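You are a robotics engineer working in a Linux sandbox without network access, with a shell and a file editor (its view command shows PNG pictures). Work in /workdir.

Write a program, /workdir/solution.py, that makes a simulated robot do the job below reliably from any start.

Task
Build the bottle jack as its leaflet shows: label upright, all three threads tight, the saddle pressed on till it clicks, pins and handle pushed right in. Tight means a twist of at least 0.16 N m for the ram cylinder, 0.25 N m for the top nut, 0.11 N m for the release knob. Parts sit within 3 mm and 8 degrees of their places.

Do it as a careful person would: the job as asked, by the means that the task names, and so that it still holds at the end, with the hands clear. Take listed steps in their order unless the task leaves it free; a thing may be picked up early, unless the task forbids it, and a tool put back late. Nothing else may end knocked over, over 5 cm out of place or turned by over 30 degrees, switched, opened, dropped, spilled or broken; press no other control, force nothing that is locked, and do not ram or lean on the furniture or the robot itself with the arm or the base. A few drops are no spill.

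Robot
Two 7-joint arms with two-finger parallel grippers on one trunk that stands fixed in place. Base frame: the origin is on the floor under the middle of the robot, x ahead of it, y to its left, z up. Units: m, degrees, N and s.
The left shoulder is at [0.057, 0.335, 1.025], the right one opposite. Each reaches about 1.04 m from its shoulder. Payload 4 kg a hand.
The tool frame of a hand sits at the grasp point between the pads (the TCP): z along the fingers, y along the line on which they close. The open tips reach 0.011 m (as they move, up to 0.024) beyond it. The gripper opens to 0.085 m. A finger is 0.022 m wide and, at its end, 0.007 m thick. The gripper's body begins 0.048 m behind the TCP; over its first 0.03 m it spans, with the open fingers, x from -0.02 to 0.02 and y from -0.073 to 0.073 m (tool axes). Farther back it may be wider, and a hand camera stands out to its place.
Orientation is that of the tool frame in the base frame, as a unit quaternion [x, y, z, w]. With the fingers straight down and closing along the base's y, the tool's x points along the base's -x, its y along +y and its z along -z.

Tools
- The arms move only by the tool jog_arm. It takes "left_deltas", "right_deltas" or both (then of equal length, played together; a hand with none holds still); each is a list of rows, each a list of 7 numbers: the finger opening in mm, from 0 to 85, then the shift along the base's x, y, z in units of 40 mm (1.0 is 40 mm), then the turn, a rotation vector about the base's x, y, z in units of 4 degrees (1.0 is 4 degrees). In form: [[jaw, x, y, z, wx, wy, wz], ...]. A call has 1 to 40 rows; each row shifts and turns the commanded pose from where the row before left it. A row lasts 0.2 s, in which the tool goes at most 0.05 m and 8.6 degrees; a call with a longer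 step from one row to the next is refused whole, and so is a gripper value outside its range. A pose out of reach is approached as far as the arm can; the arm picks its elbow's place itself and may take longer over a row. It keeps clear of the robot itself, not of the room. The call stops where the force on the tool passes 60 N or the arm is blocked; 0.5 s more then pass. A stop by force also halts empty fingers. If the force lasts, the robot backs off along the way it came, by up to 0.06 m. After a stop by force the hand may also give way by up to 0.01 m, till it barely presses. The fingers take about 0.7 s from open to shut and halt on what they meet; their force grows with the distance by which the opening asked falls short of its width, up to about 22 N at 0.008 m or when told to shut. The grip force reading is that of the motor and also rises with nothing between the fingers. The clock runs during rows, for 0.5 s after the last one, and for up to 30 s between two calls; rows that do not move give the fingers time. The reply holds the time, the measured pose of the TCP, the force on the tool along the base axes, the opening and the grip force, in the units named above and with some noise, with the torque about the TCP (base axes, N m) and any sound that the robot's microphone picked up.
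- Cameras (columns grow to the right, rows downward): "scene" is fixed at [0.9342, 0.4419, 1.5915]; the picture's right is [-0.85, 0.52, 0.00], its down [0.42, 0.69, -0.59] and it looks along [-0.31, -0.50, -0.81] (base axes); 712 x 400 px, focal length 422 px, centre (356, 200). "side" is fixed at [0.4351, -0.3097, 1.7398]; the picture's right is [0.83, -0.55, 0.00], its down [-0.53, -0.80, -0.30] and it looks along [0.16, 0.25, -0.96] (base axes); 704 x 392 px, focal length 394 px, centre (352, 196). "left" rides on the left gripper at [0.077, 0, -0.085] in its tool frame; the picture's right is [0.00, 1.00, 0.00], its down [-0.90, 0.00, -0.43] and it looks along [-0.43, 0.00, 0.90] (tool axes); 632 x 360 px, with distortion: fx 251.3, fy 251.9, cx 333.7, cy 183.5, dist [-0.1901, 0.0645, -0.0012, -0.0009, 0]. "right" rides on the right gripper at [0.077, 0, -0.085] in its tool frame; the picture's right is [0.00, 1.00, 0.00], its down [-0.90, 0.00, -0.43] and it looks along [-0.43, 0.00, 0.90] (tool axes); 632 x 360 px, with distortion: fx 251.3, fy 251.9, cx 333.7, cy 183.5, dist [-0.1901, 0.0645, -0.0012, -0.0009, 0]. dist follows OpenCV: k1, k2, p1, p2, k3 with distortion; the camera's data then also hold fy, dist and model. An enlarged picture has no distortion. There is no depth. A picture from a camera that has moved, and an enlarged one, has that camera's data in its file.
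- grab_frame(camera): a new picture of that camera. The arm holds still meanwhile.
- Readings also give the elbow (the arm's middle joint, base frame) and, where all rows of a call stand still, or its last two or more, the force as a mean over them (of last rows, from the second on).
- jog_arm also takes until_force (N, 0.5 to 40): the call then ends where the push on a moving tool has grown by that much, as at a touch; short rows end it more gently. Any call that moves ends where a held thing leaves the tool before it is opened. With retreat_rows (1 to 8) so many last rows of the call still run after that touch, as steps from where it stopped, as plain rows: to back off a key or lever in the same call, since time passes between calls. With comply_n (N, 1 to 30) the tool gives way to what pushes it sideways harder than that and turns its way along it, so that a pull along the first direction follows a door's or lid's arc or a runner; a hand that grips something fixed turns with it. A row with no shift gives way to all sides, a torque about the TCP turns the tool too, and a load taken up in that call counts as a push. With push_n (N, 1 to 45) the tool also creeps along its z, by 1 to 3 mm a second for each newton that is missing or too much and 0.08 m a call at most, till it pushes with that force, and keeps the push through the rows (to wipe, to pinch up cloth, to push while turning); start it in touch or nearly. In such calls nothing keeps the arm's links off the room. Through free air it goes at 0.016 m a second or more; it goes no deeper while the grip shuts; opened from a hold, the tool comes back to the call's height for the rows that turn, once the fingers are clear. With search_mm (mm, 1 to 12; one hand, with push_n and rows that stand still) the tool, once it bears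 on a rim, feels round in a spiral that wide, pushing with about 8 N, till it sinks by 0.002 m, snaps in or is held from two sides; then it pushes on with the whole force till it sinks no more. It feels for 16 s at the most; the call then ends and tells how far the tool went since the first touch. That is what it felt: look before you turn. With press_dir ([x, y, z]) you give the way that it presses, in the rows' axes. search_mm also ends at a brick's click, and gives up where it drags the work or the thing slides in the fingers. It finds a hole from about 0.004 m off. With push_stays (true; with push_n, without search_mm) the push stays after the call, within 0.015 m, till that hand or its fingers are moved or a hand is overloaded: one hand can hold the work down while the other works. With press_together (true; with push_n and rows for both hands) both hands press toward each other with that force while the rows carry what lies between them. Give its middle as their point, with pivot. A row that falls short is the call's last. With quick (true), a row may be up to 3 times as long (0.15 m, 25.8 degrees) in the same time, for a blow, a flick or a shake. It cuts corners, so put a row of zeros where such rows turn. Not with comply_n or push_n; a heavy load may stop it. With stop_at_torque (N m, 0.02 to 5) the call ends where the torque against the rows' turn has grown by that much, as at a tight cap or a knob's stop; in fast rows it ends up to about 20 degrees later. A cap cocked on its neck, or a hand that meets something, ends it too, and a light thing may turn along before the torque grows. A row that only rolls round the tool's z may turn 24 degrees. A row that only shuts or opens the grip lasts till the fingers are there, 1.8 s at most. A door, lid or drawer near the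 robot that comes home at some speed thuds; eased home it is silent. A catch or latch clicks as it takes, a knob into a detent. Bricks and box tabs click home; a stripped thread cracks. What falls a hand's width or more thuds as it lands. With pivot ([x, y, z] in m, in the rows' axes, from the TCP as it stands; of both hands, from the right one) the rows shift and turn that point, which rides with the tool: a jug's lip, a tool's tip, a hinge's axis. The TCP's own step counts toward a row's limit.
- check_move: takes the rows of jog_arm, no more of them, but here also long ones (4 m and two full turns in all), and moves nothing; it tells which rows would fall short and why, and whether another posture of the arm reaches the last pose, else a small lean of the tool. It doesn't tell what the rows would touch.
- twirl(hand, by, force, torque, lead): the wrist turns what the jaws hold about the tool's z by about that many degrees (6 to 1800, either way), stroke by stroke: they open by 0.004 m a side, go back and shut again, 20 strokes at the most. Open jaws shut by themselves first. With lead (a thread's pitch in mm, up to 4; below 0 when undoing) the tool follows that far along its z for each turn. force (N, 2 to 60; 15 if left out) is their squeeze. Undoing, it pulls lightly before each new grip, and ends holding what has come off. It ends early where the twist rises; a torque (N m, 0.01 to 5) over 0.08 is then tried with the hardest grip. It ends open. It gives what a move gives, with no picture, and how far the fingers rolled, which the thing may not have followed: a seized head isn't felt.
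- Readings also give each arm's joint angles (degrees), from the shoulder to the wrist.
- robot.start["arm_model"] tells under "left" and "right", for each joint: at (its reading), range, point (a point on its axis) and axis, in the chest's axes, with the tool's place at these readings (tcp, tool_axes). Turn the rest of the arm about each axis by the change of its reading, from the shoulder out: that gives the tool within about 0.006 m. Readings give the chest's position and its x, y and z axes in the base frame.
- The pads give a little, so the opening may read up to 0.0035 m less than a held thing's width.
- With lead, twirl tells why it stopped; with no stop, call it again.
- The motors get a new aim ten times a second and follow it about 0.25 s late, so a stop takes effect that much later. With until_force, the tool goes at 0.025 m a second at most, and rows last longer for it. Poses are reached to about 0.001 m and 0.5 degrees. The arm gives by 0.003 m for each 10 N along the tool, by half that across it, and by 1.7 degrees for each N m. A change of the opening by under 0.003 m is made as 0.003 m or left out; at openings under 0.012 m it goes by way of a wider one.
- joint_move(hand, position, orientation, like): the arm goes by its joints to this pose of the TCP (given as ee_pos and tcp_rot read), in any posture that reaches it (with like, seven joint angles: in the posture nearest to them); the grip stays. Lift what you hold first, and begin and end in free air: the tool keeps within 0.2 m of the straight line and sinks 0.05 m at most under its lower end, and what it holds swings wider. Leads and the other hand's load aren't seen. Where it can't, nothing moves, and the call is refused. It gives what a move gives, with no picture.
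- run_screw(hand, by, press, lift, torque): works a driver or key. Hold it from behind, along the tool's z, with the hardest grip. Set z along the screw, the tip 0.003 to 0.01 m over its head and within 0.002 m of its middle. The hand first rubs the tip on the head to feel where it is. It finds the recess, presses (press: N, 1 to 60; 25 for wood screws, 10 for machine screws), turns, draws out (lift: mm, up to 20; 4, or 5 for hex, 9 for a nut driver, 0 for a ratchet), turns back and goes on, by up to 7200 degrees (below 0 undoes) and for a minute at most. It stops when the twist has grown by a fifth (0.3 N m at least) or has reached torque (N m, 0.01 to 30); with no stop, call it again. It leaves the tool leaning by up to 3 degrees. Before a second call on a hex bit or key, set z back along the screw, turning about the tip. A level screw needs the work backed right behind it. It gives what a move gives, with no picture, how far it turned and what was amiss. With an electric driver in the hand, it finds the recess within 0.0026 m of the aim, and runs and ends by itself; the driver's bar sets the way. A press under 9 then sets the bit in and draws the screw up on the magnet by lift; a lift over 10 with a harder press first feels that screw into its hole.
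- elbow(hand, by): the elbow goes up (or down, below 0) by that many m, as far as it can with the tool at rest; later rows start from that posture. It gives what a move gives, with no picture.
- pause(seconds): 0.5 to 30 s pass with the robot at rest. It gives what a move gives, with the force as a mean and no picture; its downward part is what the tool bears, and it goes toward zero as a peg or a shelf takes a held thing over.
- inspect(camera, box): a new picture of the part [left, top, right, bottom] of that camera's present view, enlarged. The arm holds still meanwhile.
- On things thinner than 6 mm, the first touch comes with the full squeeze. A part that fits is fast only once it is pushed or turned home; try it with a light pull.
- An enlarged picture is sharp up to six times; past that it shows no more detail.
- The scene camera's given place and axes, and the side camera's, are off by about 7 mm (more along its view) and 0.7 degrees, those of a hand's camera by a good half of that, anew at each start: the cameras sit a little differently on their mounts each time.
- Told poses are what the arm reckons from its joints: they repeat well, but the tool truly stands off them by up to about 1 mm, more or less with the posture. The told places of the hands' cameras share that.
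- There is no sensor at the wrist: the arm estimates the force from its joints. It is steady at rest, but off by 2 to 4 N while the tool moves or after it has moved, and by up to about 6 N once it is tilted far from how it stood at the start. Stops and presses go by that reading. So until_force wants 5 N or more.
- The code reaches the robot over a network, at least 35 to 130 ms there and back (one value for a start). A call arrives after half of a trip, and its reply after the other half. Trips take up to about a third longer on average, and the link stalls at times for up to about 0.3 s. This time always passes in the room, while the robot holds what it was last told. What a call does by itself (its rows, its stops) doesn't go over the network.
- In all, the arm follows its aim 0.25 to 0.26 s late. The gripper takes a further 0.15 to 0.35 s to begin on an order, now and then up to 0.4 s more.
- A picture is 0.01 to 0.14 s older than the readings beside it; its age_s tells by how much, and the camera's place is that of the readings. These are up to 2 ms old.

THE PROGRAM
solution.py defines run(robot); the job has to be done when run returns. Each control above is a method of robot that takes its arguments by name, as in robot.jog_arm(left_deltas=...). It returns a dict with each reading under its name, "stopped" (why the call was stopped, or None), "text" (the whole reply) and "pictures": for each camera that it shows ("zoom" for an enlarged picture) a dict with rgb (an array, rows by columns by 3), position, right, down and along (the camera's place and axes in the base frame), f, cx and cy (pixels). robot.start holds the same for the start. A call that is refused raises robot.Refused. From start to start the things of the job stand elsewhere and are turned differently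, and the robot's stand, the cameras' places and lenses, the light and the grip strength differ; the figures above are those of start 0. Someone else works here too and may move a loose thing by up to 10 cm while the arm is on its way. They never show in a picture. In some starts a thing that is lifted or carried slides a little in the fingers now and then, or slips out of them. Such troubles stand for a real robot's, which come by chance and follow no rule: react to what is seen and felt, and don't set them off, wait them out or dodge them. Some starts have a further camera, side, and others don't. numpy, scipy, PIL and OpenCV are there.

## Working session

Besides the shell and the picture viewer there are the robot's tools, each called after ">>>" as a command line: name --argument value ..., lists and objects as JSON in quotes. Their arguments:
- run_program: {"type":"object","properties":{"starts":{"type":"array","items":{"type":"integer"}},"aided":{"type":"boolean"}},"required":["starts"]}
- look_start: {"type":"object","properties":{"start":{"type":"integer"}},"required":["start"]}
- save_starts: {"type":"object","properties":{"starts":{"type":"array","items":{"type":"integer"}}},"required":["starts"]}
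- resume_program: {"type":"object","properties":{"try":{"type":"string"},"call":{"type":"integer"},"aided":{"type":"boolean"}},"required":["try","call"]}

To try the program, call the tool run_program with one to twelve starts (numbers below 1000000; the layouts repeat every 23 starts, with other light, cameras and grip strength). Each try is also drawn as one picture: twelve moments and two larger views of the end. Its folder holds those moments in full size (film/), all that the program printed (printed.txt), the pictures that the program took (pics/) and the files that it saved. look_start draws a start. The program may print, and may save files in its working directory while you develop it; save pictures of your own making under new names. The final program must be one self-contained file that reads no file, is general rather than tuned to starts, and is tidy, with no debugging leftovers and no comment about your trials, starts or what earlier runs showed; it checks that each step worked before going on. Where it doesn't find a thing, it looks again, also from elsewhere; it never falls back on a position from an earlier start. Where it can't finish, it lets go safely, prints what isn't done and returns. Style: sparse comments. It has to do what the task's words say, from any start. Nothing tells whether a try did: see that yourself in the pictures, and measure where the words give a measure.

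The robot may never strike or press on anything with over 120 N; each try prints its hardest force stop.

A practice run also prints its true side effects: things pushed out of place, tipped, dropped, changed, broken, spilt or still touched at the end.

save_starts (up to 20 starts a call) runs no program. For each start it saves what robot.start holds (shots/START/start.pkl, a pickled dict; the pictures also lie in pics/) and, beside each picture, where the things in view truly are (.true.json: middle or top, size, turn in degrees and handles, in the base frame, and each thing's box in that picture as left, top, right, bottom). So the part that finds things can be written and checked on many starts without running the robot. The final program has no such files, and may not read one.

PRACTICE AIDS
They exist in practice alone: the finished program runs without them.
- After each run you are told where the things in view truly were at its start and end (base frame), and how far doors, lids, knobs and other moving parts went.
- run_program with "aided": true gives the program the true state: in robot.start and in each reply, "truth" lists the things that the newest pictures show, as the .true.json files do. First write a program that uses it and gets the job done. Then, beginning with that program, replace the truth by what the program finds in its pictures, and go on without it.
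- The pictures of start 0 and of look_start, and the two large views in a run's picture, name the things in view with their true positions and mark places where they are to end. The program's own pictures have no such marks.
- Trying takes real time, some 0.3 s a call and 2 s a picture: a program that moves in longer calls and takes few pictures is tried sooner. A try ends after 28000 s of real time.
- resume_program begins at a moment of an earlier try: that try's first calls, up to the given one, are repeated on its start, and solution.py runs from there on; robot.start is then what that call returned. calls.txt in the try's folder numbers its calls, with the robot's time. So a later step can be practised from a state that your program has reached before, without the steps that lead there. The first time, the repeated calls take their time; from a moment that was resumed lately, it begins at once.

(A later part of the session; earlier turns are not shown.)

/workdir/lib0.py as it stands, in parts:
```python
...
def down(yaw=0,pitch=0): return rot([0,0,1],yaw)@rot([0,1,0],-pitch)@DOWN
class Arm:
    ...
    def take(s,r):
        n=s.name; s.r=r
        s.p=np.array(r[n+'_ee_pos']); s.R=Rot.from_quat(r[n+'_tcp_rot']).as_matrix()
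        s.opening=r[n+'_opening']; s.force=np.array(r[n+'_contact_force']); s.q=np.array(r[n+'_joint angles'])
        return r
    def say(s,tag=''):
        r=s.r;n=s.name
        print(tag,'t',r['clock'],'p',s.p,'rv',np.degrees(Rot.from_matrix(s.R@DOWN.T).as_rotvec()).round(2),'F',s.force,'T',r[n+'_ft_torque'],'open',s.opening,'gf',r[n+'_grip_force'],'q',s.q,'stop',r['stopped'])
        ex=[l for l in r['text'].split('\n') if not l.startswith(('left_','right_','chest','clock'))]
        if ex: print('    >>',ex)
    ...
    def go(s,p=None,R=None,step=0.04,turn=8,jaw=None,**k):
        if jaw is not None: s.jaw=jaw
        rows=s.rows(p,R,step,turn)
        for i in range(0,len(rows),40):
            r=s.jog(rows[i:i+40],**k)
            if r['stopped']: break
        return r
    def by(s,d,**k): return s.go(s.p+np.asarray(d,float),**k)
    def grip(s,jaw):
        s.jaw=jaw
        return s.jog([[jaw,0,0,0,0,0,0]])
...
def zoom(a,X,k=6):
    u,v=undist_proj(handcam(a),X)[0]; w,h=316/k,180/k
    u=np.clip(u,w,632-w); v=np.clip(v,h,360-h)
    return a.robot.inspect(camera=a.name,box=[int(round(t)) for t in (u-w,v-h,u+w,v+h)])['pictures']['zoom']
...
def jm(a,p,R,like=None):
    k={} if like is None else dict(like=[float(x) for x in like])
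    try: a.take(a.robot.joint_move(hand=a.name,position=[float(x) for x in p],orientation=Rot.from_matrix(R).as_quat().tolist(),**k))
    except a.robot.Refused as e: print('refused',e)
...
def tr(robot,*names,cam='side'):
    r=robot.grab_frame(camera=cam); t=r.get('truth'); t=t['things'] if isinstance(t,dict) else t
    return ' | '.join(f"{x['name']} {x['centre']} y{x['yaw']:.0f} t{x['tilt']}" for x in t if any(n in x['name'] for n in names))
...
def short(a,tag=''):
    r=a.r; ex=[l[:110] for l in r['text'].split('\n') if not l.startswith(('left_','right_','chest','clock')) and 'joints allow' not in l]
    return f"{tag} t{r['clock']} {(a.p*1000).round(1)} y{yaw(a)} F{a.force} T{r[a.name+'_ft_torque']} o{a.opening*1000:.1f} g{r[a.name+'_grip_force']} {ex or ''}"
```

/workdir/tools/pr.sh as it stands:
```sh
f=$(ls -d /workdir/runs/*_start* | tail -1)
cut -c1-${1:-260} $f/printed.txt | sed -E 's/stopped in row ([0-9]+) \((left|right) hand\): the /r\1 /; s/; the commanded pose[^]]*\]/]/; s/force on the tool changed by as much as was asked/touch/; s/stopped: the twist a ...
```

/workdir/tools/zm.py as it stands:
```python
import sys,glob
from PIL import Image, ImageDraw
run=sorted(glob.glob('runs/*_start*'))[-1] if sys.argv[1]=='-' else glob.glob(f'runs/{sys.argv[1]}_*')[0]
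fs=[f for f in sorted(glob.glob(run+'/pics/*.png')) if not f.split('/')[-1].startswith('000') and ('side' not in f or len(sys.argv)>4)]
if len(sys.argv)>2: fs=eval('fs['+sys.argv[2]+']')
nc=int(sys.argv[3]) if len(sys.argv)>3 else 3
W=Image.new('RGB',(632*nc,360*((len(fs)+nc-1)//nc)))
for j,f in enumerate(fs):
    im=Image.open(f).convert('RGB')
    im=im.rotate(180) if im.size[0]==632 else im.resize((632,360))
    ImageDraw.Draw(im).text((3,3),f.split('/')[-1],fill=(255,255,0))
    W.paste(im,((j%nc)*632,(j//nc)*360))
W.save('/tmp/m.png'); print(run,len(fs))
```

```bash
cd /workdir; sh tools/pr.sh 300; python3 tools/zm.py -; tail -1 runs/023_start14/calls.txt
```

```text
at t415.2 [697.2  39.5 836. ] y55.9 F[-0.7  1.1  1.4] T[-0.28, 0.11, -0.02] o75.6 g0.0 
grip t416.6 [697.2  39.6 835.9] y55.9 F[-0.5  2.   1.4] T[-0.36, 0.18, -0.01] o55.2 g35.0  oil tank [0.697, 0.04, 0.79] y-44 t0
up t419.4 [669.6  40.3 989.5] y55.9 F[-0.3  2.  -4. ] T[-0.36, 0.22, 0.03] o55.2 g34.7  oil tank [0.67, 0.04, 0.944] y-44 t0
over t421.4 [598.8  -4.8 985.3] y10.2 F[-0.5  2.4 -3.4] T[-0.45, -0.05, -0.11] o55.2 g35.4  oil tank [0.599, -0.005, 0.94] y-90 t0
near t426.9 [598.1  -5.7 869.7] y10.4 F[-0.6  1.6 -1.3] T[-0.32, -0.06, 0.2] o55.2 g34.2  oil tank [0.598, -0.006, 0.824] y-90 t1
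touch t429.0 [598.1  -6.3 866.9] y10.3 F[ 1.   0.6 -1.7] T[-0.15, 0.16, 0.16] o55.2 g34.3 ['r6 touch] tank o-ring [0.643, -0.033, 0.761] y-112 t0 | oil tank [0.598, -0.006, 0.821] y-90 t0 | jack ba
open t430.7 [598.2  -6.5 867.3] y10.3 F[0.4 0.5 0.9] T[-0.17, 0.05, 0.12] o74.8 g0.0  tank o-ring [0.643, -0.033, 0.761] y-112 t0 | oil tank [0.522, 0.05, 0.768] y-132 t90
at t441.9 [624.4 255.8 887.6] y-0.2 F[ 0.2 -0.1  1.2] T[-0.2, 0.23, 0.12] o39.5 g0.1 
grip t443.4 [624.9 255.5 888.9] y-0.1 F[-1.5  0.4  3.6] T[-0.34, 0.23, -0.11] o24.1 g34.6  jack ram [0.63, 0.255, 0.821] y-90 t0
up t446.3 [ 624.8  255.4 1027.7] y0.1 F[ 0.1  0.7 -5.5] T[-0.27, 0.11, -0.13] o24.1 g35.0  jack ram [0.631, 0.255, 0.959] y-90 t0
over t449.2 [ 592.4   -4.9 1031. ] y-0.1 F[-0.6  1.6 -5.7] T[-0.33, -0.11, -0.21] o24.1 g34.6  jack ram [0.599, -0.005, 0.962] y-91 t1 | ram cylinder [0.643, -0.033, 0.819] y55 t0
down t456.1 [592.7  -4.6 898.9] y-0.1 F[ 0.7  1.6 -1.3] T[-0.36, 0.17, 0.03] o24.1 g34.5 ['r30 touch] jack ram [0.598, -0.005, 0.831] y-91 t0 | ram cylinder [0.643, -0.033, 0.819] y55 t0
open t458.4 [592.4  -5.5 897.9] y-0.1 F[0.5 2.  0.3] T[-0.44, 0.13, -0.06] o40.3 g0.1  jack ram [0.598, -0.005, 0.83] y-91 t0
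runs/023_start14 7
184 459.9 s inspect
```

View /tmp/m.png

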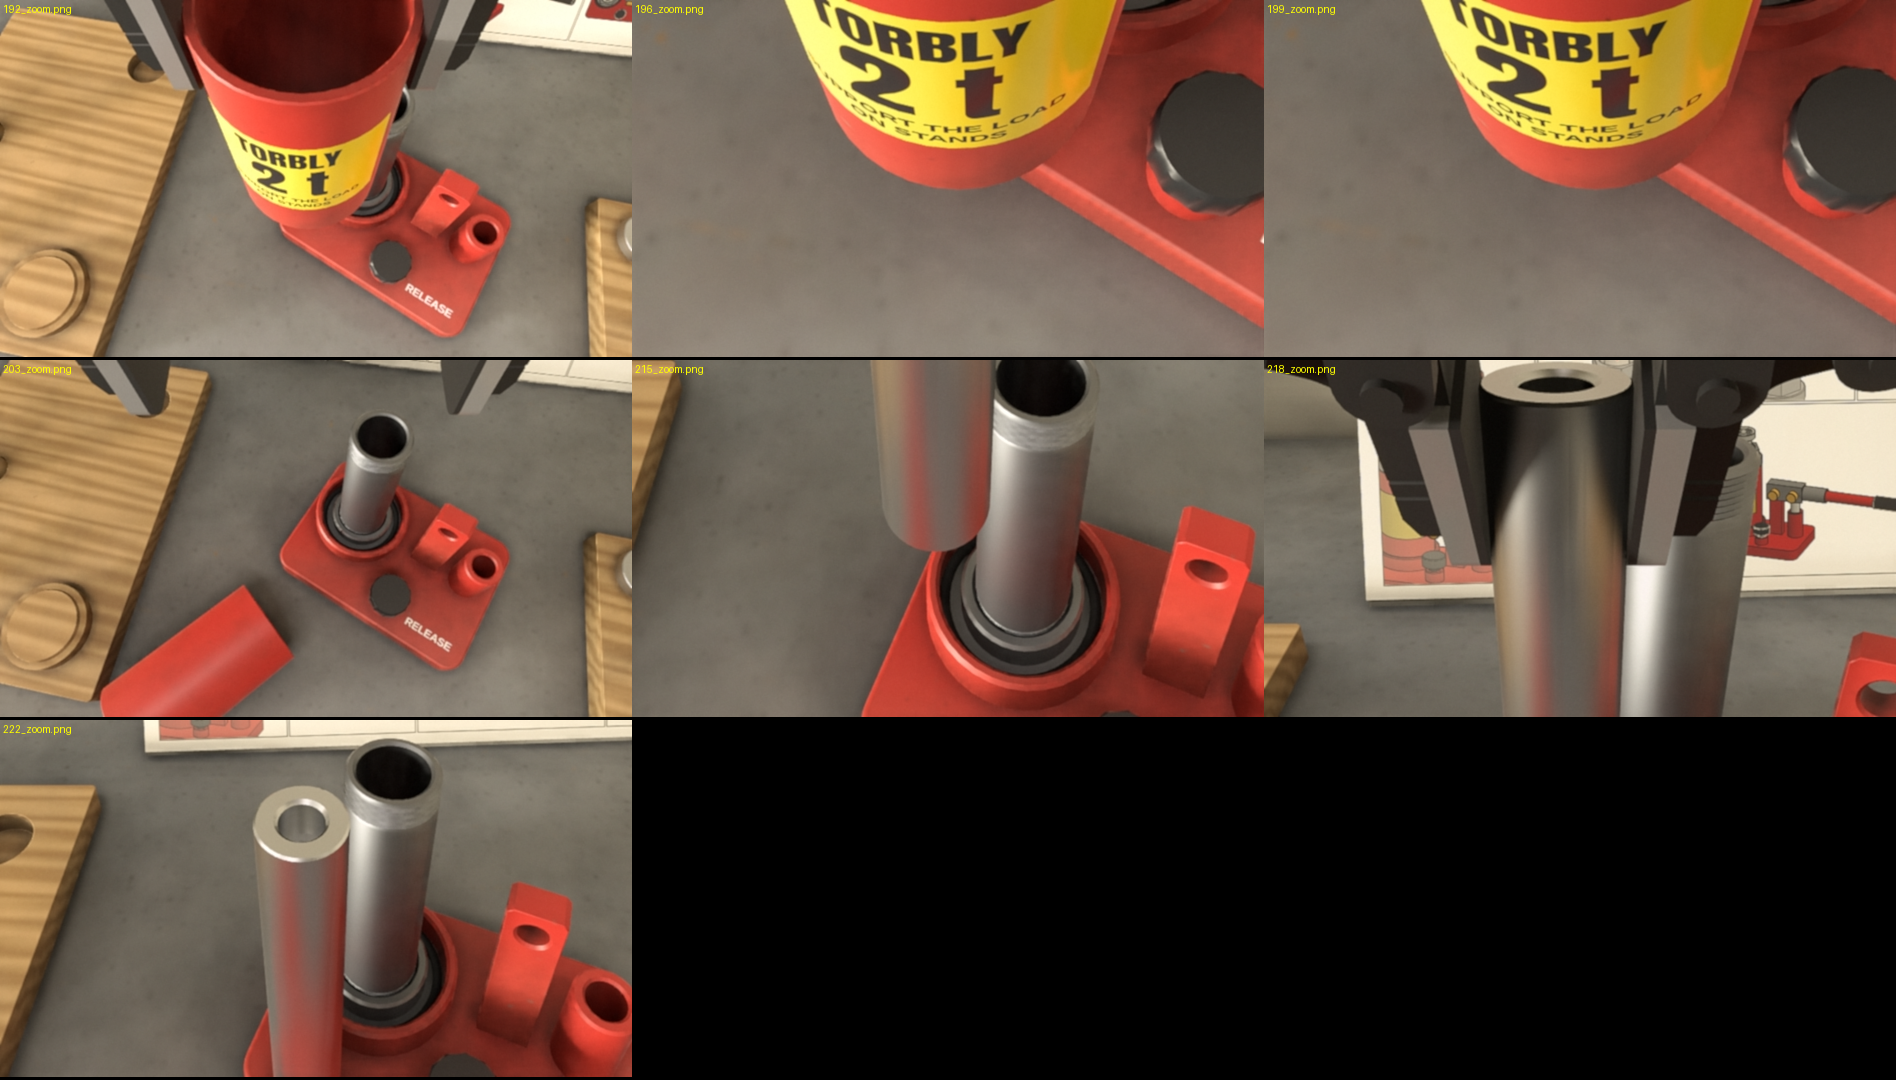

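```bash
cd /workdir; cat > /tmp/e.py <<'E'
def run(robot):
    A=Arm(robot,'right'); L=Arm(robot,'left')
    O=np.array([0.598,-0.0055,0.74]); Z=np.array([0,0,1.])
    C=np.array([0.706,-0.113,0.756])
    R=down(-48,0); p=C+[0,0,0.010]
    A.grip(50); jm(A,p+[0,0,0.12],down(-48-180,0),like=[15,69,7,12,-16,103,-63]); A.say('above')
    A.go(p+[0,0,0.03]); A.go(p,step=0.01,until_force=8); A.grip(0); A.by([0,0,0.12],step=0.02)
    A.go([0.55,-0.2,1.0])
    for y in (-150,-80,0): A.go(A.p,down(y))
    A.say('turned'); R=down(0,70); z=R[:,2]; 
    A.go([0.52,-0.1,1.0],R); A.say('pitched'); print(tr(robot,'cyl'))
    R=down(0,90); z=R[:,2]
    p=O+[0,0,0.030+0.059]-z*0.010
    A.go(p+[0,0,0.1],R); A.say('over'); print(tr(robot,'cyl'))
    A.go(p+[0,0,0.006],R,until_force=8); print(short(A,'near'),tr(robot,'cyl','base')); zoom(A,O+[0,0,.035],3)
    A.by([0,0,-0.025],step=0.002,until_force=7); print(short(A,'touch'),tr(robot,'cyl')); zoom(A,O+[0,0,.035],3)
    A.grip(45); print(short(A,'open'),tr(robot,'cyl','base')); zoom(A,O+[0,0,.035],3)
    A.by(-A.R[:,2]*0.05); A.by([0,0,0.14])
    A.go([O[0],O[1],0.97],down(20)); zoom(A,O+[0,0,.14],4)
    A.go([O[0],O[1],0.74+0.135],down(20)); A.say('top')
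    for i in range(3):
        A.take(robot.twirl(hand='right',by=1440,force=15,torque=0.24,lead=1.5)); print(short(A,'twirl'),tr(robot,'cyl','base'))
        if 'twist' in A.r['text']: break
    A.jaw=50; A.by([0,0,0.15]); A.go([0.42,-0.3,1.05],down(0))
    # tank
    C=np.array([0.697,0.04,0.79]); R=down(46+10,0)
    L.grip(75); L.go([0.6,0.1,0.98],R); L.go(C+[0,0,0.10],R); L.go(C+[0,0,0.045],R,until_force=8); print(short(L,'at'))
    L.grip(45); print(short(L,'grip'),tr(robot,'oil','base'))
    L.by([0,0,0.03],step=0.02); L.go([0.67,0.04,0.99]); print(short(L,'up'),tr(robot,'oil'))
    L.go(O+[0,0,0.134+0.095+0.015],down(10)); print(short(L,'over'),tr(robot,'oil')); zoom(L,O+[0,0,.134],2)
    L.go(O+[0,0,0.031+0.095+0.005],step=0.015,until_force=8); print(short(L,'near'),tr(robot,'oil')); zoom(L,O+[-.028,0,.031],4)
    L.by([0,0,-0.025],step=0.002,until_force=8); print(short(L,'touch'),tr(robot,'oil','o-ring','base')); zoom(L,O+[-.028,0,.031],4)
    L.grip(75); print(short(L,'open'),tr(robot,'oil','o-ring'))
    L.by([0,0,0.12]); zoom(L,O+[0,0,.1],2)
    # ram
    C=np.array([0.630,0.255,0.82]); R=down(0,30); z=R[:,2]
    L.grip(40); L.go(C+[0,0,0.17],R); L.go(C+[0,0,0.058]-z*0.012,R,step=0.02,until_force=8); print(short(L,'at'))
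    L.grip(0); print(short(L,'grip'),tr(robot,' ram'))
    L.by([0,0,0.03],step=0.01); L.by([0,0,0.11]); print(short(L,'up'),tr(robot,'jack ram'))
    p=O+[0,0,0.134+0.0745+0.058]-z*0.012
    L.go(p+[0,0,0.012],R); print(short(L,'over'),tr(robot,'jack ram','cyl')); zoom(L,O+[0,0,.134],4)
    L.by([0,0,-0.15],step=0.005,until_force=8); print(short(L,'down'),tr(robot,'jack ram','cyl')); zoom(L,O+[0,0,.134],3)
    L.grip(40); print(short(L,'open'),tr(robot,'jack ram'))
    L.by([0,0,0.1]); zoom(L,O+[0,0,.134],3)
E
cat lib0.py /tmp/e.py > solution.py
```

```text
(no output)
```

>>> resume_program --try "runs/019_start14" --call 107 --aided true

```text
start 14: the program ran to its end; ended at 553 s after 76 calls; force stops 0; side effects: bj lever on the floor; picture: runs/024_start14/film.png
truly, at the start (base frame, m): tank o-ring middle [0.53, 0.159, 0.769], turned -90.0 degrees; oil tank middle [0.697, 0.04, 0.79], turned -44.0 degrees; jack ram middle [0.63, 0.255, 0.82], turned -90.0 degrees; wiper ring middle [0.542, 0.254, 0.769], turned -90.0 degrees; pump plunger middle [0.575, -0.228, 0.786], turned -92.0 degrees; pump lever middle [0.395, 0.041, 0.753], turned 146.0 degrees; clevis pin middle [0.453, -0.227, 0.775], turned -92.0 degrees; clevis pin middle [0.451, -0.285, 0.775], turned -92.0 degrees; jack handle middle [0.532, -0.357, 0.778], turned -2.0 degrees; ram cylinder middle [0.706, -0.113, 0.756], turned -48.0 degrees; top nut middle [0.47, -0.123, 0.753], turned -128.0 degrees; jack saddle middle [0.635, -0.23, 0.758], turned -92.0 degrees; release knob middle [0.62, -0.142, 0.753], turned 12.0 degrees; jack parts board middle [0.622, 0.203, 0.755], turned -90.0 degrees; jack parts board middle [0.534, -0.292, 0.759], turned -92.0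 degrees; jack base middle [0.589, -0.04, 0.788], turned -90.0 degrees
truly, at the end (base frame, m): tank o-ring middle [0.597, -0.005, 0.761], turned -90.0 degrees; oil tank middle [0.599, -0.006, 0.813], turned -90.0 degrees; jack ram middle [0.598, -0.006, 0.83], turned -90.0 degrees; wiper ring middle [0.542, 0.253, 0.769], turned -90.0 degrees; pump plunger middle [0.575, -0.228, 0.786], turned -92.0 degrees; pump lever middle [0.366, 0.266, 0.011], turned -6.0 degrees; clevis pin middle [0.453, -0.227, 0.775], turned -92.0 degrees; clevis pin middle [0.451, -0.285, 0.775], turned -92.0 degrees; jack handle middle [0.532, -0.357, 0.778], turned -2.0 degrees; ram cylinder middle [0.598, -0.006, 0.815], turned -156.0 degrees; top nut middle [0.47, -0.123, 0.753], turned -128.0 degrees; jack saddle middle [0.635, -0.23, 0.758], turned -92.0 degrees; release knob middle [0.554, -0.049, 0.771], turned 70.0 degrees; jack base middle [0.588, -0.039, 0.788], turned -90.0 degrees; jack parts board middle [0.534, -0.292, 0.759], turned -92.0 degrees; jack parts board middle [0.622, 0.203, 0.755], turned -90.0 degrees
 [597.6  -6.3 872.5] y39.2 F[-0.6  1.1 -1. ] T[-0.4, -0.07, 0.0] o47.3 g0.1 ['fingers rolled: 750.0', 'strokes: 5'] ram cylinder [0.597, -0.005, 0.815] y-155 t180 | jack base [0.588, -0.039, 0.788] y-90 t0
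twirl t497.8 [597.8  -6.7 870.8] y38.6 F[-0.2  0.3 -0.8] T[-0.06, -0.02, -0.16] o47.3 g0.0 ['fingers rolled: 720.0', 'strokes: 5'] ram cylinder [0.598, -0.006, 0.815] y-156 t180 | jack base [0.588, -0.039, 0.788] y-90 t0
at t511.2 [697.9  39.  835.2] y55.9 F[1.5 0.5 0.6] T[-0.14, 0.4, 0.04] o75.6 g0.0 
grip t512.7 [697.7  39.2 835.2] y55.9 F[-0.7  0.3  0.5] T[0.04, 0.25, 0.04] o55.2 g34.6  oil tank [0.698, 0.04, 0.79] y-44 t0 | jack base [0.588, -0.039, 0.788] y-90 t0
up t515.4 [669.9  39.5 990. ] y55.9 F[ 0.   1.3 -4.2] T[-0.28, 0.03, -0.11] o55.2 g35.0  oil tank [0.67, 0.04, 0.944] y-44 t0
over t517.4 [598.8  -4.9 984.2] y10.2 F[ 0.6  1.4 -3.7] T[-0.34, 0.18, -0.01] o55.2 g34.8  oil tank [0.599, -0.004, 0.938] y-90 t0
near t522.8 [597.9  -5.7 871.2] y10.3 F[-0.1  0.3 -2.2] T[-0.22, -0.15, 0.02] o55.2 g34.6  oil tank [0.598, -0.006, 0.826] y-90 t0
touch t525.8 [598.4  -5.7 858.1] y10.3 F[0.3 0.8 0.4] T[-0.42, -0.06, 0.02] o55.2 g34.8 ['stopped in row 11 (left hand): the force on the tool changed by as much as was asked; the commanded pose now l'] tank o-ring [0.597, -0.005, 0.761] y-90 t0 | oil tank [0.599, -0.006, 0.813] y-90 t0 | jack base [0.588, -0.039, 0.788] y-90 t0
open t527.2 [597.3  -5.4 858.1] y10.3 F[0.6 0.  2.1] T[-0.25, 0.02, -0.05] o75.6 g0.1  tank o-ring [0.597, -0.005, 0.761] y-90 t0 | oil tank [0.599, -0.006, 0.813] y-90 t0
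at t536.7 [624.1 254.5 888.2] y0.2 F[0.7 1.4 0.8] T[-0.4, 0.25, 0.04] o39.5 g0.1 
grip t537.9 [624.  254.7 889.5] y0.3 F[0.9 1.  0.2] T[-0.19, 0.24, -0.01] o24.1 g34.9  jack ram [0.63, 0.255, 0.821] y-90 t0
up t540.7 [ 624.7  255.4 1028.6] y0.3 F[-0.2  1.5 -5.1] T[-0.46, 0.0, -0.15] o24.1 g35.2  jack ram [0.631, 0.255, 0.96] y-90 t0
over t543.0 [ 591.7   -6.2 1028.5] y0.2 F[ 0.  -0.7 -3.8] T[-0.03, 0.14, 0.06] o24.1 g34.9  jack ram [0.598, -0.007, 0.96] y-90 t0 | ram cylinder [0.598, -0.006, 0.815] y-156 t180
down t549.8 [591.5  -5.7 900.3] y0.2 F[-0.2  0.2 -3.1] T[-0.06, 0.09, 0.2] o24.1 g34.0 ['stopped in row 29 (left hand): the force on the tool changed by as much as was asked; the commanded pose now l'] jack ram [0.598, -0.006, 0.831] y-90 t0 | ram cylinder [0.598, -0.006, 0.815] y-156 t180
open t551.3 [591.7  -5.8 900.6] y0.3 F[0.7 1.3 0.2] T[-0.25, 0.16, 0.08] o40.3 g0.2  jack ram [0.598, -0.006, 0.83] y-90 t0
```

```bash
cd /workdir; sh tools/pr.sh 300 | head -12; python3 tools/zm.py -; tail -1 runs/024_start14/calls.txt
```

```text
above t 268.7 [ 0.7062 -0.1135  0.8862] [  0.1  -0.1 132.2] F [-0.3 -0.3  0.2] T [-0.16, -0.09, 0.03] o 0.0496 q [ 17.9  61.4  -1.8  34.3   1.4  84.4 -66.6] el [0.4131, -0.2221, 1.2261] 
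turned t 286.1 [ 0.5507 -0.2009  1.0008] [0.2 0.3 0.2] F [-0.8  1.2 -4.5] T [-0.37, -0.18, -0.04] o 0.0316 q [-14.6  40.  -56.4  74.6  32.4  82.1 140.6] el [0.3159, -0.4049, 1.351] 
pitched t 289.4 [ 0.52   -0.0994  0.9991] [  0.  -69.8  -0.1] F [-0.4  1.8 -1. ] T [-0.05, 0.27, 0.01] o 0.0316 q [ 29.5  30.1 -31.7 134.2 116.7  73.4  25.6] el [0.245, -0.2328, 1.39] 
ram cylinder [0.53, -0.099, 0.995] y179 t160
over t 291.7 [ 0.5888 -0.0059  0.9293] [ -0.4 -90.   -0.1] F [-0.3  1.3 -1.4] T [-0.33, 0.32, 0.03] o 0.0316 q [ 42.9  61.3 -18.2 114.7 129.8  99.2  14.3] el [0.334, -0.0839, 1.2282] 
ram cylinder [0.599, -0.005, 0.929] y179 t180
near t296.2 [587.7  -5.8 837. ] y-36.7 F[1.6 2.8 3.3] T[-0.08, 0.71, -0.1] o31.6 g35.1  ram cylinder [0.598, -0.005, 0.837] y180 t179 | jack base [0.588, -0.039, 0.788] y-90 t0
touch t297.9 [587.8  -5.1 836. ] y-29.6 F[-0.6  2.1  3. ] T[-0.1, 0.98, -0.09] o31.6 g34.9 ['r4 touch] ram cylinder [0.598, -0.005, 0.835] y180 t179
open t299.4 [587.4  -5.  837.5] y-39.6 F[-0.5  1.6  6.1] T[-0.12, 0.96, -0.02] o44.8 g0.0  ram cylinder [0.598, -0.005, 0.815] y-179 t179 | jack base [0.588, -0.04, 0.788] y-90 t0
top t 308.2 [ 0.599  -0.0056  0.8755] [-0.1 -0.2 19.9] F [-1.1  0.9 -0.7] T [-0.33, -0.31, 0.0] o 0.0448 q [ 13.2  59.9 -49.   55.8  41.9  79.  147.2] el [0.4139, -0.2551, 1.2399] 
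twirl t375.3 [597.5  -5.3 872.6] y69.6 F[ 0.3  0.9 -0.4] T[-0.18, -0.16, -0.01] o47.3 g0.1 ['fingers rolled: 1030.0', 'strokes: 6'] ram cylinder [0.598, -0.006, 0.815] y-124 t180 | jack base [0.588, -0.039, 0.788] y-90 t0
twirl t436.8 [597.6  -6.3 872.5] y39.2 F[-0.6  1.1 -1. ] T[-0.4, -0.07, 0.0] o47.3 g0.1 ['fingers rolled: 750.0', 'strokes: 5'] ram cylinder [0.597, -0.005, 0.815] y-155 t180 | jack base [0.588, -0.039, 0.788] y-90 t0
runs/024_start14 11
183 552.9 s inspect
```

View /tmp/m.png

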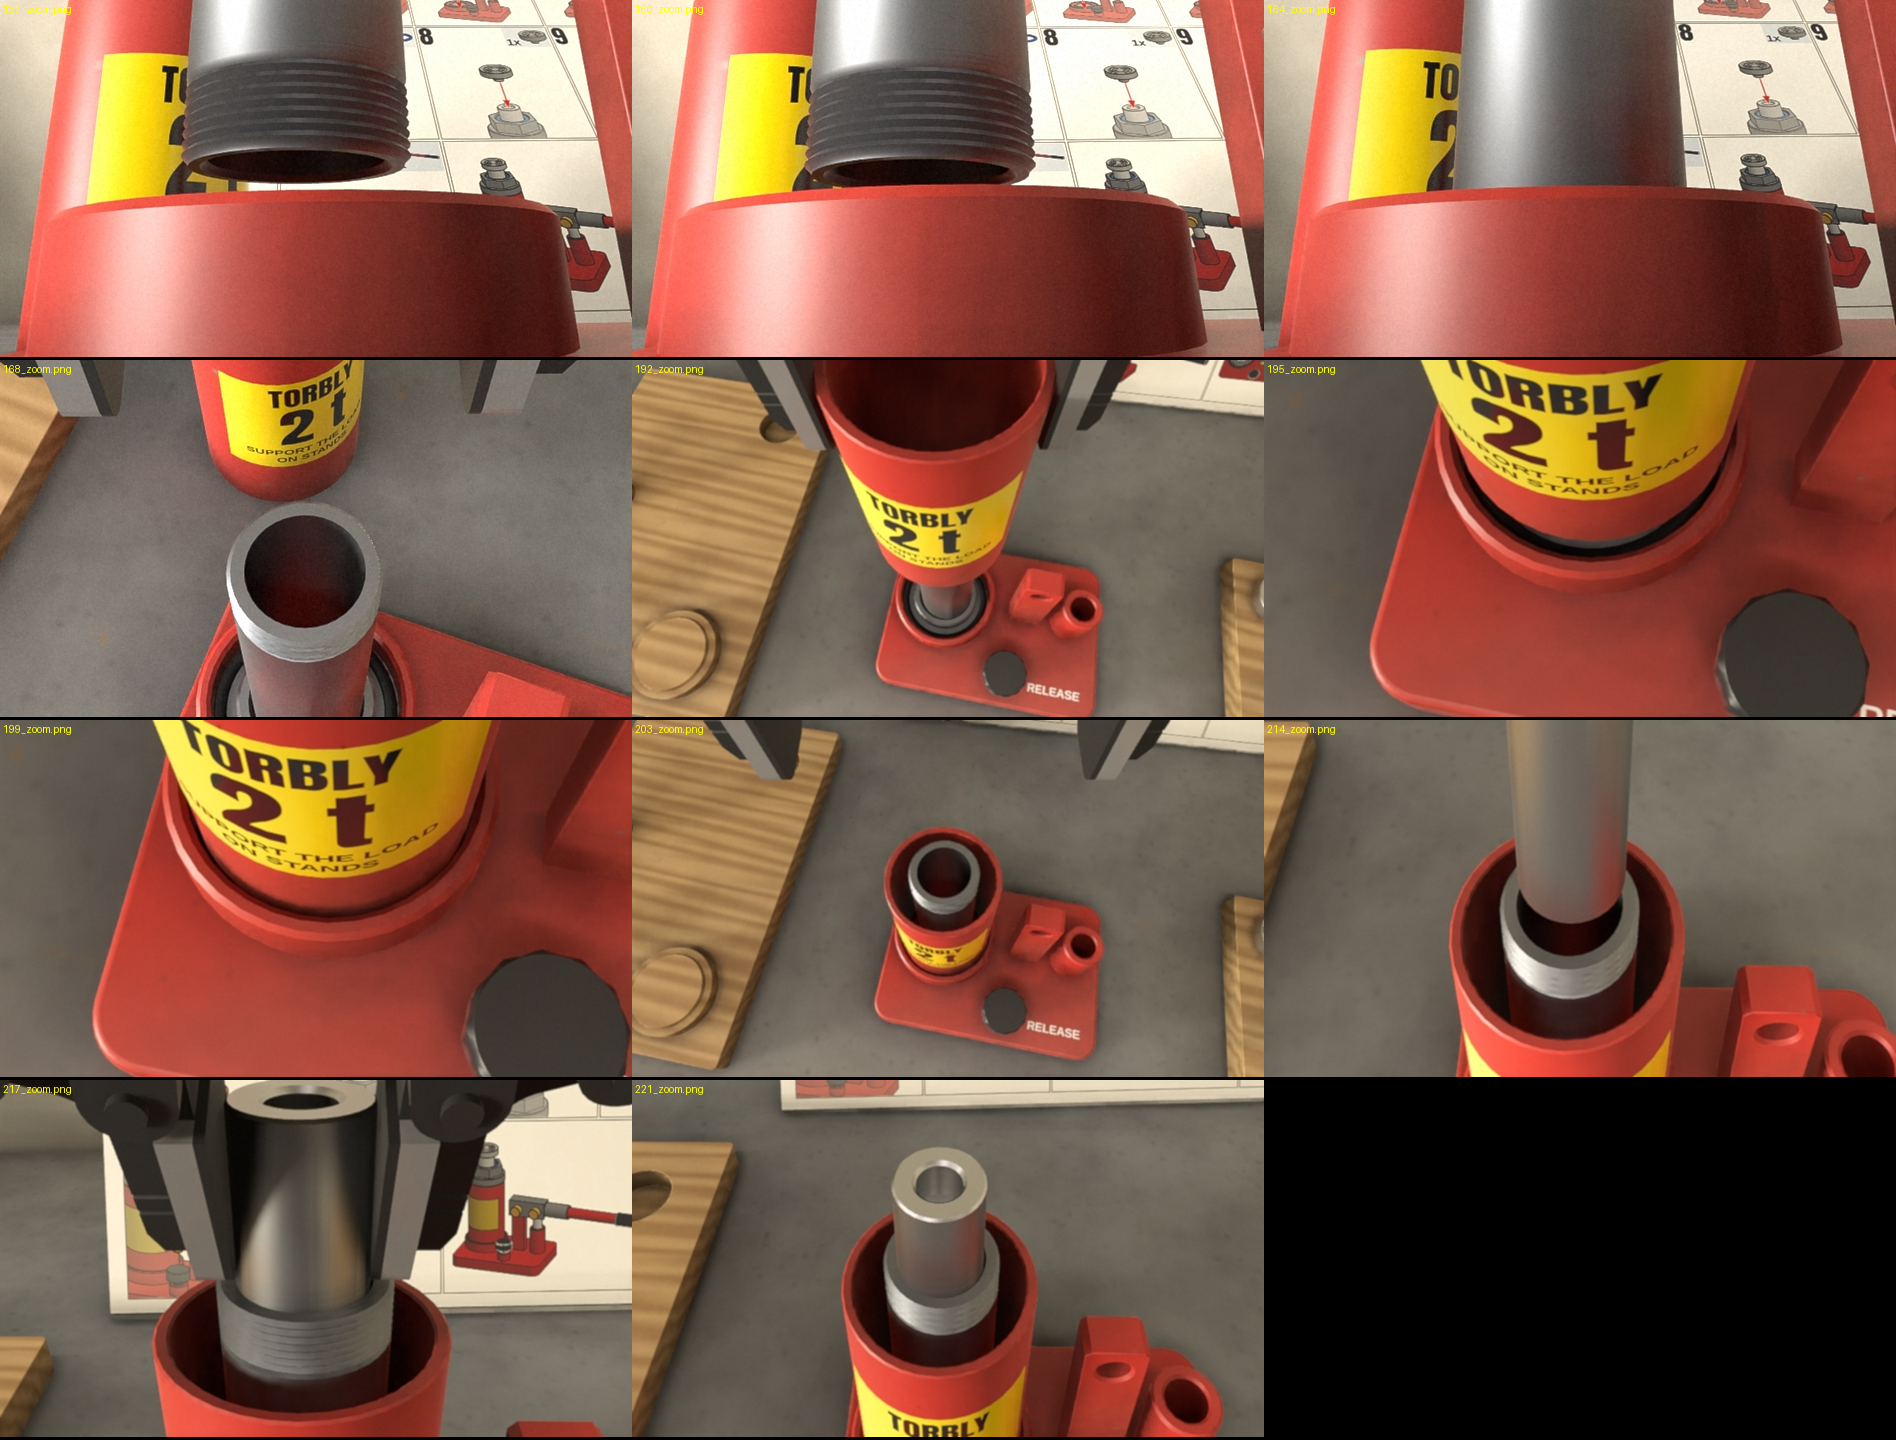

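```bash
cd /workdir; python3 - <<'E'
s=open('/tmp/e.py').read()
s=s.replace("for y in (-150,-80,0): A.go(A.p,down(y))","A.go(A.p,down(180))")
s=s.replace("R=down(0,70); z=R[:,2]; ","R=down(180,-70); z=R[:,2]; ").replace("R=down(0,90); z","R=down(180,-90); z")
s=s.replace("A.go([O[0],O[1],0.97],down(20)); zoom","A.go([O[0],O[1],0.97],down(180)); zoom").replace("A.go([O[0],O[1],0.74+0.135],down(20))","A.go([O[0],O[1],0.74+0.135],down(180))")
s=s.replace("A.go([0.42,-0.3,1.05],down(0))","A.go([0.42,-0.3,1.05]); jm(A,A.p,down(0),like=[-9,18,-45,87,13,80,143])")
s+='''    L.by([0,0,0.05]); L.go([0.45,0.3,1.05],down(0))
    C=np.array([0.470,-0.123,0.753]); R=down(-128+120,0)
    A.grip(62); A.go(C+[0,0,0.15],R); A.go(C+[0,0,0.021],R,step=0.02,until_force=8); print(short(A,'at'))
    A.grip(30); print(short(A,'grip'),tr(robot,'nut'))
    A.by([0,0,0.2]); A.go(O+[0,0,0.165+0.034+0.01],down(0)); print(short(A,'over'),tr(robot,'nut')); zoom(A,O+[0,0,.165],3)
    A.by([0,0,-0.07],step=0.003,until_force=8); print(short(A,'down'),tr(robot,'nut','oil')); zoom(A,O+[0,0,.134],3)
    for i in range(5):
        A.take(robot.twirl(hand='right',by=540,force=15,torque=0.36,lead=1.5)); print(short(A,'twirl'),tr(robot,'nut','oil','base'))
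        if 'twist' in A.r['text']: break
    for tq in (0.25,0.36,0.5):
        A.take(robot.twirl(hand='right',by=60,force=15,torque=tq,lead=1.5)); print(short(A,tq),tr(robot,'nut','oil','base'))
    A.jaw=62; A.by([0,0,0.08]); zoom(A,O+[0,0,.15],4)
'''
open('/tmp/e.py','w').write(s)
E
cat lib0.py /tmp/e.py > solution.py
```

```text
(no output)
```

>>> resume_program --try "runs/019_start14" --call 107 --aided true

```text
start 14: the program ran to its end; ended at 523 s after 105 calls; force stops 0; side effects: none; picture: runs/025_start14/film.png
truly, at the start (base frame, m): tank o-ring middle [0.53, 0.159, 0.769], turned -90.0 degrees; oil tank middle [0.697, 0.04, 0.79], turned -44.0 degrees; jack ram middle [0.63, 0.255, 0.82], turned -90.0 degrees; wiper ring middle [0.542, 0.254, 0.769], turned -90.0 degrees; pump plunger middle [0.575, -0.228, 0.786], turned -92.0 degrees; pump lever middle [0.395, 0.041, 0.753], turned 146.0 degrees; clevis pin middle [0.453, -0.227, 0.775], turned -92.0 degrees; clevis pin middle [0.451, -0.285, 0.775], turned -92.0 degrees; jack handle middle [0.532, -0.357, 0.778], turned -2.0 degrees; ram cylinder middle [0.706, -0.113, 0.756], turned -48.0 degrees; top nut middle [0.47, -0.123, 0.753], turned -128.0 degrees; jack saddle middle [0.635, -0.23, 0.758], turned -92.0 degrees; release knob middle [0.62, -0.142, 0.753], turned 12.0 degrees; jack parts board middle [0.622, 0.203, 0.755], turned -90.0 degrees; jack parts board middle [0.534, -0.292, 0.759], turned -92.0 degrees; jack base middle [0.589, -0.04, 0.788], turned -90.0 degrees
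truly, at the end (base frame, m): tank o-ring middle [0.597, -0.004, 0.761], turned -91.0 degrees; oil tank middle [0.598, -0.004, 0.813], turned -91.0 degrees; jack ram middle [0.597, -0.004, 0.83], turned -87.0 degrees; wiper ring middle [0.542, 0.254, 0.769], turned -90.0 degrees; pump plunger middle [0.575, -0.228, 0.786], turned -92.0 degrees; pump lever middle [0.395, 0.041, 0.753], turned 146.0 degrees; clevis pin middle [0.453, -0.227, 0.775], turned -92.0 degrees; clevis pin middle [0.451, -0.285, 0.775], turned -92.0 degrees; jack handle middle [0.532, -0.357, 0.778], turned -2.0 degrees; ram cylinder middle [0.598, -0.005, 0.815], turned -174.0 degrees; top nut middle [0.469, -0.122, 0.753], turned -128.0 degrees; jack saddle middle [0.635, -0.23, 0.758], turned -92.0 degrees; release knob middle [0.553, -0.047, 0.771], turned 69.0 degrees; jack base middle [0.587, -0.038, 0.788], turned -91.0 degrees; o-ring carton middle [0.459, 0.426, 0.75], turned -4.0 degrees; paste tin middle [0.559, 0.426, 0.749], turned -90.0 degrees
ded pose now l'] oil tank [0.601, -0.004, 0.814] y-91 t2 | top nut [0.469, -0.122, 0.753] y-128 t0
twirl t505.8 [587.3  -3.  947. ] y-17.4 F[ 0.6  0.3 -1.5] T[-0.14, 0.11, -0.13] o0.0 g28.7 ['fingers rolled: 11.0', 'strokes: 1', 'stopped: the grip shut on nothing'] oil tank [0.598, -0.004, 0.813] y-91 t0 | top nut [0.469, -0.122, 0.753] y-128 t0 | jack base [0.587, -0.038, 0.788] y-91 t0
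twirl t508.1 [587.3  -2.9 947. ] y-17.4 F[ 0.5  0.3 -1.5] T[-0.15, 0.1, -0.15] o0.0 g27.8 ['fingers rolled: 0.0', 'strokes: 0', 'stopped: the jaws are shut, and hold nothing'] oil tank [0.598, -0.004, 0.813] y-91 t0 | top nut [0.469, -0.122, 0.753] y-128 t0 | jack base [0.587, -0.038, 0.788] y-91 t0
twirl t510.4 [587.3  -3.  947. ] y-17.4 F[ 0.4  0.5 -1.6] T[-0.16, 0.07, -0.13] o0.0 g27.8 ['fingers rolled: 0.0', 'strokes: 0', 'stopped: the jaws are shut, and hold nothing'] oil tank [0.598, -0.004, 0.813] y-91 t0 | top nut [0.469, -0.122, 0.753] y-128 t0 | jack base [0.587, -0.038, 0.788] y-91 t0
twirl t512.6 [587.3  -3.  947. ] y-17.4 F[ 0.7  0.5 -1.6] T[-0.17, 0.11, -0.15] o0.0 g27.8 ['fingers rolled: 0.0', 'strokes: 0', 'stopped: the jaws are shut, and hold nothing'] oil tank [0.598, -0.004, 0.813] y-91 t0 | top nut [0.469, -0.122, 0.753] y-128 t0 | jack base [0.587, -0.038, 0.788] y-91 t0
twirl t514.9 [587.4  -3.  947. ] y-17.4 F[ 0.5  0.6 -1.6] T[-0.18, 0.09, -0.13] o0.0 g28.1 ['fingers rolled: 0.0', 'strokes: 0', 'stopped: the jaws are shut, and hold nothing'] oil tank [0.598, -0.004, 0.813] y-91 t0 | top nut [0.469, -0.122, 0.753] y-128 t0 | jack base [0.587, -0.038, 0.788] y-91 t0
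0.25 t517.2 [587.3  -2.9 947. ] y-17.4 F[ 0.4  0.4 -1.5] T[-0.14, 0.06, -0.14] o0.0 g28.2 ['fingers rolled: 0.0', 'strokes: 0', 'stopped: the jaws are shut, and hold nothing'] oil tank [0.598, -0.004, 0.813] y-91 t0 | top nut [0.469, -0.122, 0.753] y-128 t0 | jack base [0.587, -0.038, 0.788] y-91 t0
0.36 t519.5 [587.4  -3.  947. ] y-17.4 F[ 0.7  0.6 -1.5] T[-0.19, 0.12, -0.15] o0.0 g28.4 ['fingers rolled: 0.0', 'strokes: 0', 'stopped: the jaws are shut, and hold nothing'] oil tank [0.598, -0.004, 0.813] y-91 t0 | top nut [0.469, -0.122, 0.753] y-128 t0 | jack base [0.587, -0.038, 0.788] y-91 t0
0.5 t521.7 [587.3  -3.  947. ] y-17.4 F[ 0.4  0.4 -1.7] T[-0.14, 0.07, -0.14] o0.0 g28.6 ['fingers rolled: 0.0', 'strokes: 0', 'stopped: the jaws are shut, and hold nothing'] oil tank [0.598, -0.004, 0.813] y-91 t0 | top nut [0.469, -0.122, 0.753] y-128 t0 | jack base [0.587, -0.038, 0.788] y-91 t0
```

```bash
cd /workdir; sh tools/pr.sh 300 | head -12; python3 tools/zm.py - -3: ; tail -1 runs/025_start14/calls.txt
```

```text
above t 268.7 [ 0.7062 -0.1135  0.8862] [  0.1  -0.1 132.2] F [-0.3 -0.3  0.2] T [-0.16, -0.09, 0.03] o 0.0496 q [ 17.9  61.4  -1.8  34.3   1.4  84.4 -66.6] el [0.4131, -0.2221, 1.2261] 
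turned t 280.3 [ 0.5506 -0.2011  0.9999] [  0.    0.2 179.7] F [ 0.5  1.  -3.9] T [-0.3, -0.08, -0.06] o 0.0316 q [  6.7  29.9 -13.4  75.9   6.9  75.  -20.5] el [0.2679, -0.3111, 1.3901] 
pitched t 284.0 [ 0.5195 -0.099   0.9999] [ 103.2   -0.7 -147.3] F [ 0.1  1.4 -2. ] T [-0.22, 0.27, -0.02] o 0.0316 q [  55.1   26.     1.5  135.   118.5   59.3 -162.2] el [0.1699, -0.181, 1.4031] 
ram cylinder [0.53, -0.099, 0.996] y-177 t20
over t 286.3 [ 0.5883 -0.0056  0.9305] [ 127.2    0.2 -127.2] F [-0.5  1.  -1.5] T [-0.34, 0.25, -0.01] o 0.0316 q [  54.8   58.8   -1.3  115.5  124.6   87.8 -174.8] el [0.2719, -0.0389, 1.243] 
ram cylinder [0.599, -0.005, 0.931] y-177 t0
near t290.9 [588.4  -6.3 835. ] y0.0 F[ 0.   0.9 -0.5] T[-0.03, 0.46, 0.24] o31.6 g34.4  ram cylinder [0.599, -0.006, 0.835] y-177 t0 | jack base [0.588, -0.039, 0.788] y-90 t0
touch t293.4 [587.2  -5.8 826.1] y26.6 F[-1.2  1.5 -0.8] T[-0.18, 0.48, 0.19] o31.6 g34.8 ['r8 touch] ram cylinder [0.598, -0.005, 0.827] y-177 t0
open t295.6 [588.2  -6.  826.6] y0.0 F[0.  1.1 1.8] T[-0.15, 0.19, 0.15] o44.8 g0.0  ram cylinder [0.598, -0.006, 0.82] y-177 t0 | jack base [0.588, -0.039, 0.788] y-90 t0
top t 303.1 [ 0.5983 -0.0059  0.8745] [  0.    0.4 180. ] F [-0.2  0.8 -0.1] T [-0.16, -0.23, -0.05] o 0.0448 q [ 11.8  62.1 -55.2  55.4  47.3  81.6 -55. ] el [0.4231, -0.2621, 1.226] 
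twirl t367.0 [598.1  -5.9 872.2] y39.9 F[-0.8  2.3 -1.8] T[-0.42, -0.28, -0.01] o48.4 g0.2 ['fingers rolled: 860.0', 'strokes: 6'] ram cylinder [0.598, -0.006, 0.816] y44 t0 | jack base [0.588, -0.04, 0.788] y-90 t0
twirl t406.0 [597.7  -6.3 871.6] y-127.9 F[0.3 0.  0.1] T[-0.15, -0.12, 0.13] o48.4 g0.1 ['fingers rolled: 218.0', 'strokes: 4', ' rose to the torque asked for'] ram cylinder [0.598, -0.006, 0.815] y-173 t0 | jack base [0.588, -0.04, 0.788] y-90 t0
runs/025_start14 3
212 523.0 s inspect
```

View /tmp/m.png

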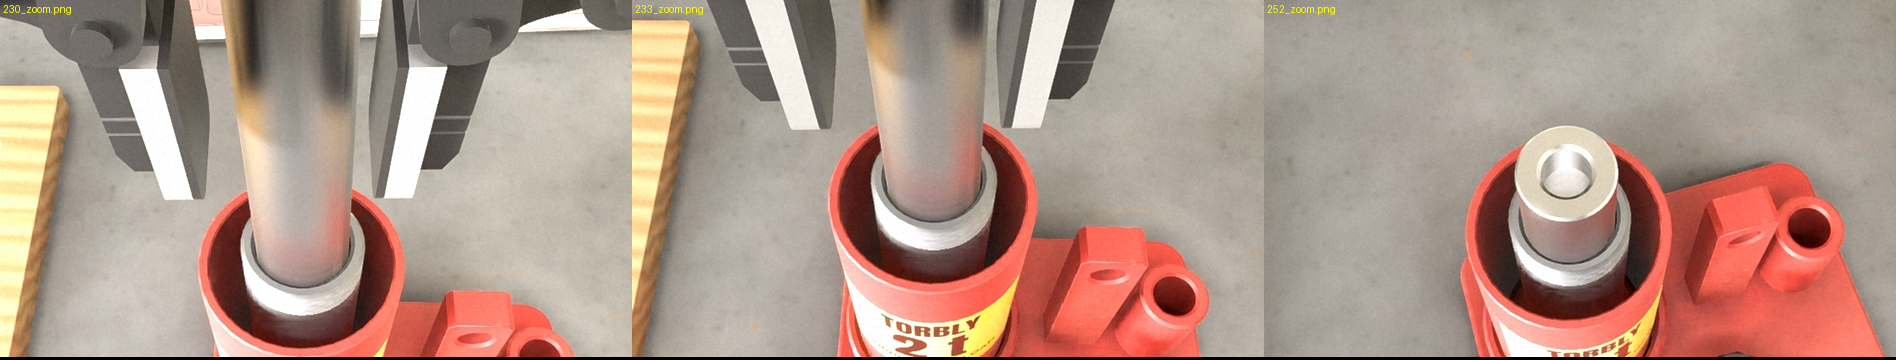

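```bash
cd /workdir; sh tools/pr.sh 260 | sed -n 13,32p; grep -n "" runs/025_start14/calls.txt | sed -n 168,196p
```

```text
at t426.0 [696.5  40.4 834.1] y55.9 F[0.4 0.9 0.6] T[-0.24, 0.15, 0.2] o75.6 g0.0 
grip t427.4 [696.4  39.5 834.5] y55.9 F[ 0.8 -0.5  0.8] T[-0.16, 0.16, 0.17] o55.2 g34.2  oil tank [0.697, 0.04, 0.79] y-44 t0 | jack base [0.588, -0.04, 0.788] y-90 t0
up t430.0 [669.8  40.9 990.6] y55.9 F[-0.5  1.3 -3.3] T[-0.29, 0.0, 0.01] o55.2 g34.8  oil tank [0.67, 0.042, 0.945] y-44 t0
over t432.0 [598.3  -5.9 984.6] y10.0 F[-0.4  1.3 -3.4] T[-0.37, 0.13, 0.02] o55.2 g35.1  oil tank [0.599, -0.006, 0.94] y-90 t0
near t437.6 [598.1  -4.6 870.2] y10.2 F[-0.2  1.3 -3. ] T[-0.32, 0.04, 0.0] o55.2 g35.2  oil tank [0.599, -0.005, 0.826] y-90 t0
touch t440.6 [597.8  -5.  857.4] y10.1 F[-0.6 -0.3 -1.3] T[-0.18, 0.01, 0.09] o55.2 g35.1 ['r11 touch] tank o-ring [0.597, -0.005, 0.761] y-90 t0 | oil tank [
open t442.1 [597.9  -5.  857.5] y10.2 F[0.6 0.3 0.6] T[-0.22, 0.18, 0.1] o74.8 g0.3  tank o-ring [0.597, -0.005, 0.761] y-90 t0 | oil tank [0.598, -0.005, 0.813] y-90 t0
at t454.1 [623.6 253.8 888.2] y-0.1 F[0.6 0.  1. ] T[-0.12, 0.32, -0.01] o39.5 g0.1 
grip t455.5 [622.8 254.8 888.2] y-0.2 F[0.2 1.2 1.2] T[-0.28, 0.19, -0.09] o24.1 g34.4  jack ram [0.63, 0.255, 0.821] y-90 t0
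up t459.0 [ 622.9  256.1 1027.6] y-0.0 F[ 0.4  2.1 -5. ] T[-0.35, 0.16, -0.21] o24.1 g35.2  jack ram [0.63, 0.255, 0.96] y-90 t0
over t461.9 [ 592.3   -5.8 1030.4] y0.2 F[ 0.  -0.4 -4.4] T[0.05, 0.24, -0.01] o24.1 g34.6  jack ram [0.6, -0.006, 0.963] y-90 t0 | ram cylinder [0.598, -0.006, 0.815] y-173 t0
down t464.2 [ 592.8   -5.6 1016.4] y0.0 F[-0.5  0.9 -1.1] T[-0.23, 0.05, 0.11] o24.1 g35.7 ['r6 touch] jack ram [0.6, -0.006, 0.949] y-90 t0 | ram cylinder [
open t466.4 [ 592.3   -6.7 1015.1] y0.2 F[-0.1  1.9 -0.1] T[-0.36, -0.03, -0.02] o40.3 g0.1  jack ram [0.58, -0.005, 0.941] y-90 t15
at t481.7 [ 470.1 -121.6  773.1] y-8.1 F[-0.2  1.4 -1. ] T[-0.3, -0.28, 0.03] o62.4 g0.1 
grip t483.1 [ 470.1 -121.9  773.8] y-8.1 F[0.1 0.9 0.2] T[-0.22, -0.15, -0.04] o44.0 g34.7  top nut [0.47, -0.122, 0.753] y-128 t0
over t486.1 [595.5  -3.  950. ] y0.2 F[-4.4  0.4  0.3] T[-0.07, -0.37, 0.08] o30.5 g0.0  top nut [0.469, -0.122, 0.753] y-128 t0
down t487.8 [594.9  -1.6 949.2] y0.5 F[-5.1 -1.3 -0.9] T[-0.12, -0.36, -0.02] o30.5 g0.1 ['r4 touch] oil tank [0.601, -0.004, 0.814] y-91 t2 | top nut [0.469
twirl t505.8 [587.3  -3.  947. ] y-17.4 F[ 0.6  0.3 -1.5] T[-0.14, 0.11, -0.13] o0.0 g28.7 ['fingers rolled: 11.0', 'strokes: 1', 'stopped: the grip shut on nothing'] oil tank [0.598, -0.004, 0.813] y-91 t0 | top nut [0.469, -0.122, 0.753] y-128 t0 | jack base
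twirl t508.1 [587.3  -2.9 947. ] y-17.4 F[ 0.5  0.3 -1.5] T[-0.15, 0.1, -0.15] o0.0 g27.8 ['fingers rolled: 0.0', 'strokes: 0', 'stopped: the jaws are shut, and hold nothing'] oil tank [0.598, -0.004, 0.813] y-91 t0 | top nut [0.469, -0.122, 0.753] y-128 t0 | 
twirl t510.4 [587.3  -3.  947. ] y-17.4 F[ 0.4  0.5 -1.6] T[-0.16, 0.07, -0.13] o0.0 g27.8 ['fingers rolled: 0.0', 'strokes: 0', 'stopped: the jaws are shut, and hold nothing'] oil tank [0.598, -0.004, 0.813] y-91 t0 | top nut [0.469, -0.122, 0.753] y-128 t0 |
168:168 457.8 s jog_arm
169:169 459.0 s jog_arm
170:170 459.1 s grab_frame
171:171 461.9 s jog_arm
172:172 462.3 s grab_frame
173:173 462.4 s inspect
174:174 464.2 s jog_arm
175:175 464.3 s grab_frame
176:176 464.4 s inspect
177:177 466.4 s jog_arm
178:178 466.5 s grab_frame
179:179 467.8 s jog_arm
180:180 467.9 s inspect
181:181 468.9 s jog_arm
182:182 471.4 s jog_arm
183:183 472.6 s jog_arm
184:184 475.2 s jog_arm
185:185 481.7 s jog_arm
186:186 483.1 s jog_arm
187:187 483.3 s grab_frame
188:188 484.5 s jog_arm
189:189 486.1 s jog_arm
190:190 486.2 s grab_frame
191:191 486.4 s inspect
192:192 487.8 s jog_arm
193:193 487.9 s grab_frame
194:194 488.1 s inspect
195:195 505.8 s twirl
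196:196 506.0 s grab_frame
```

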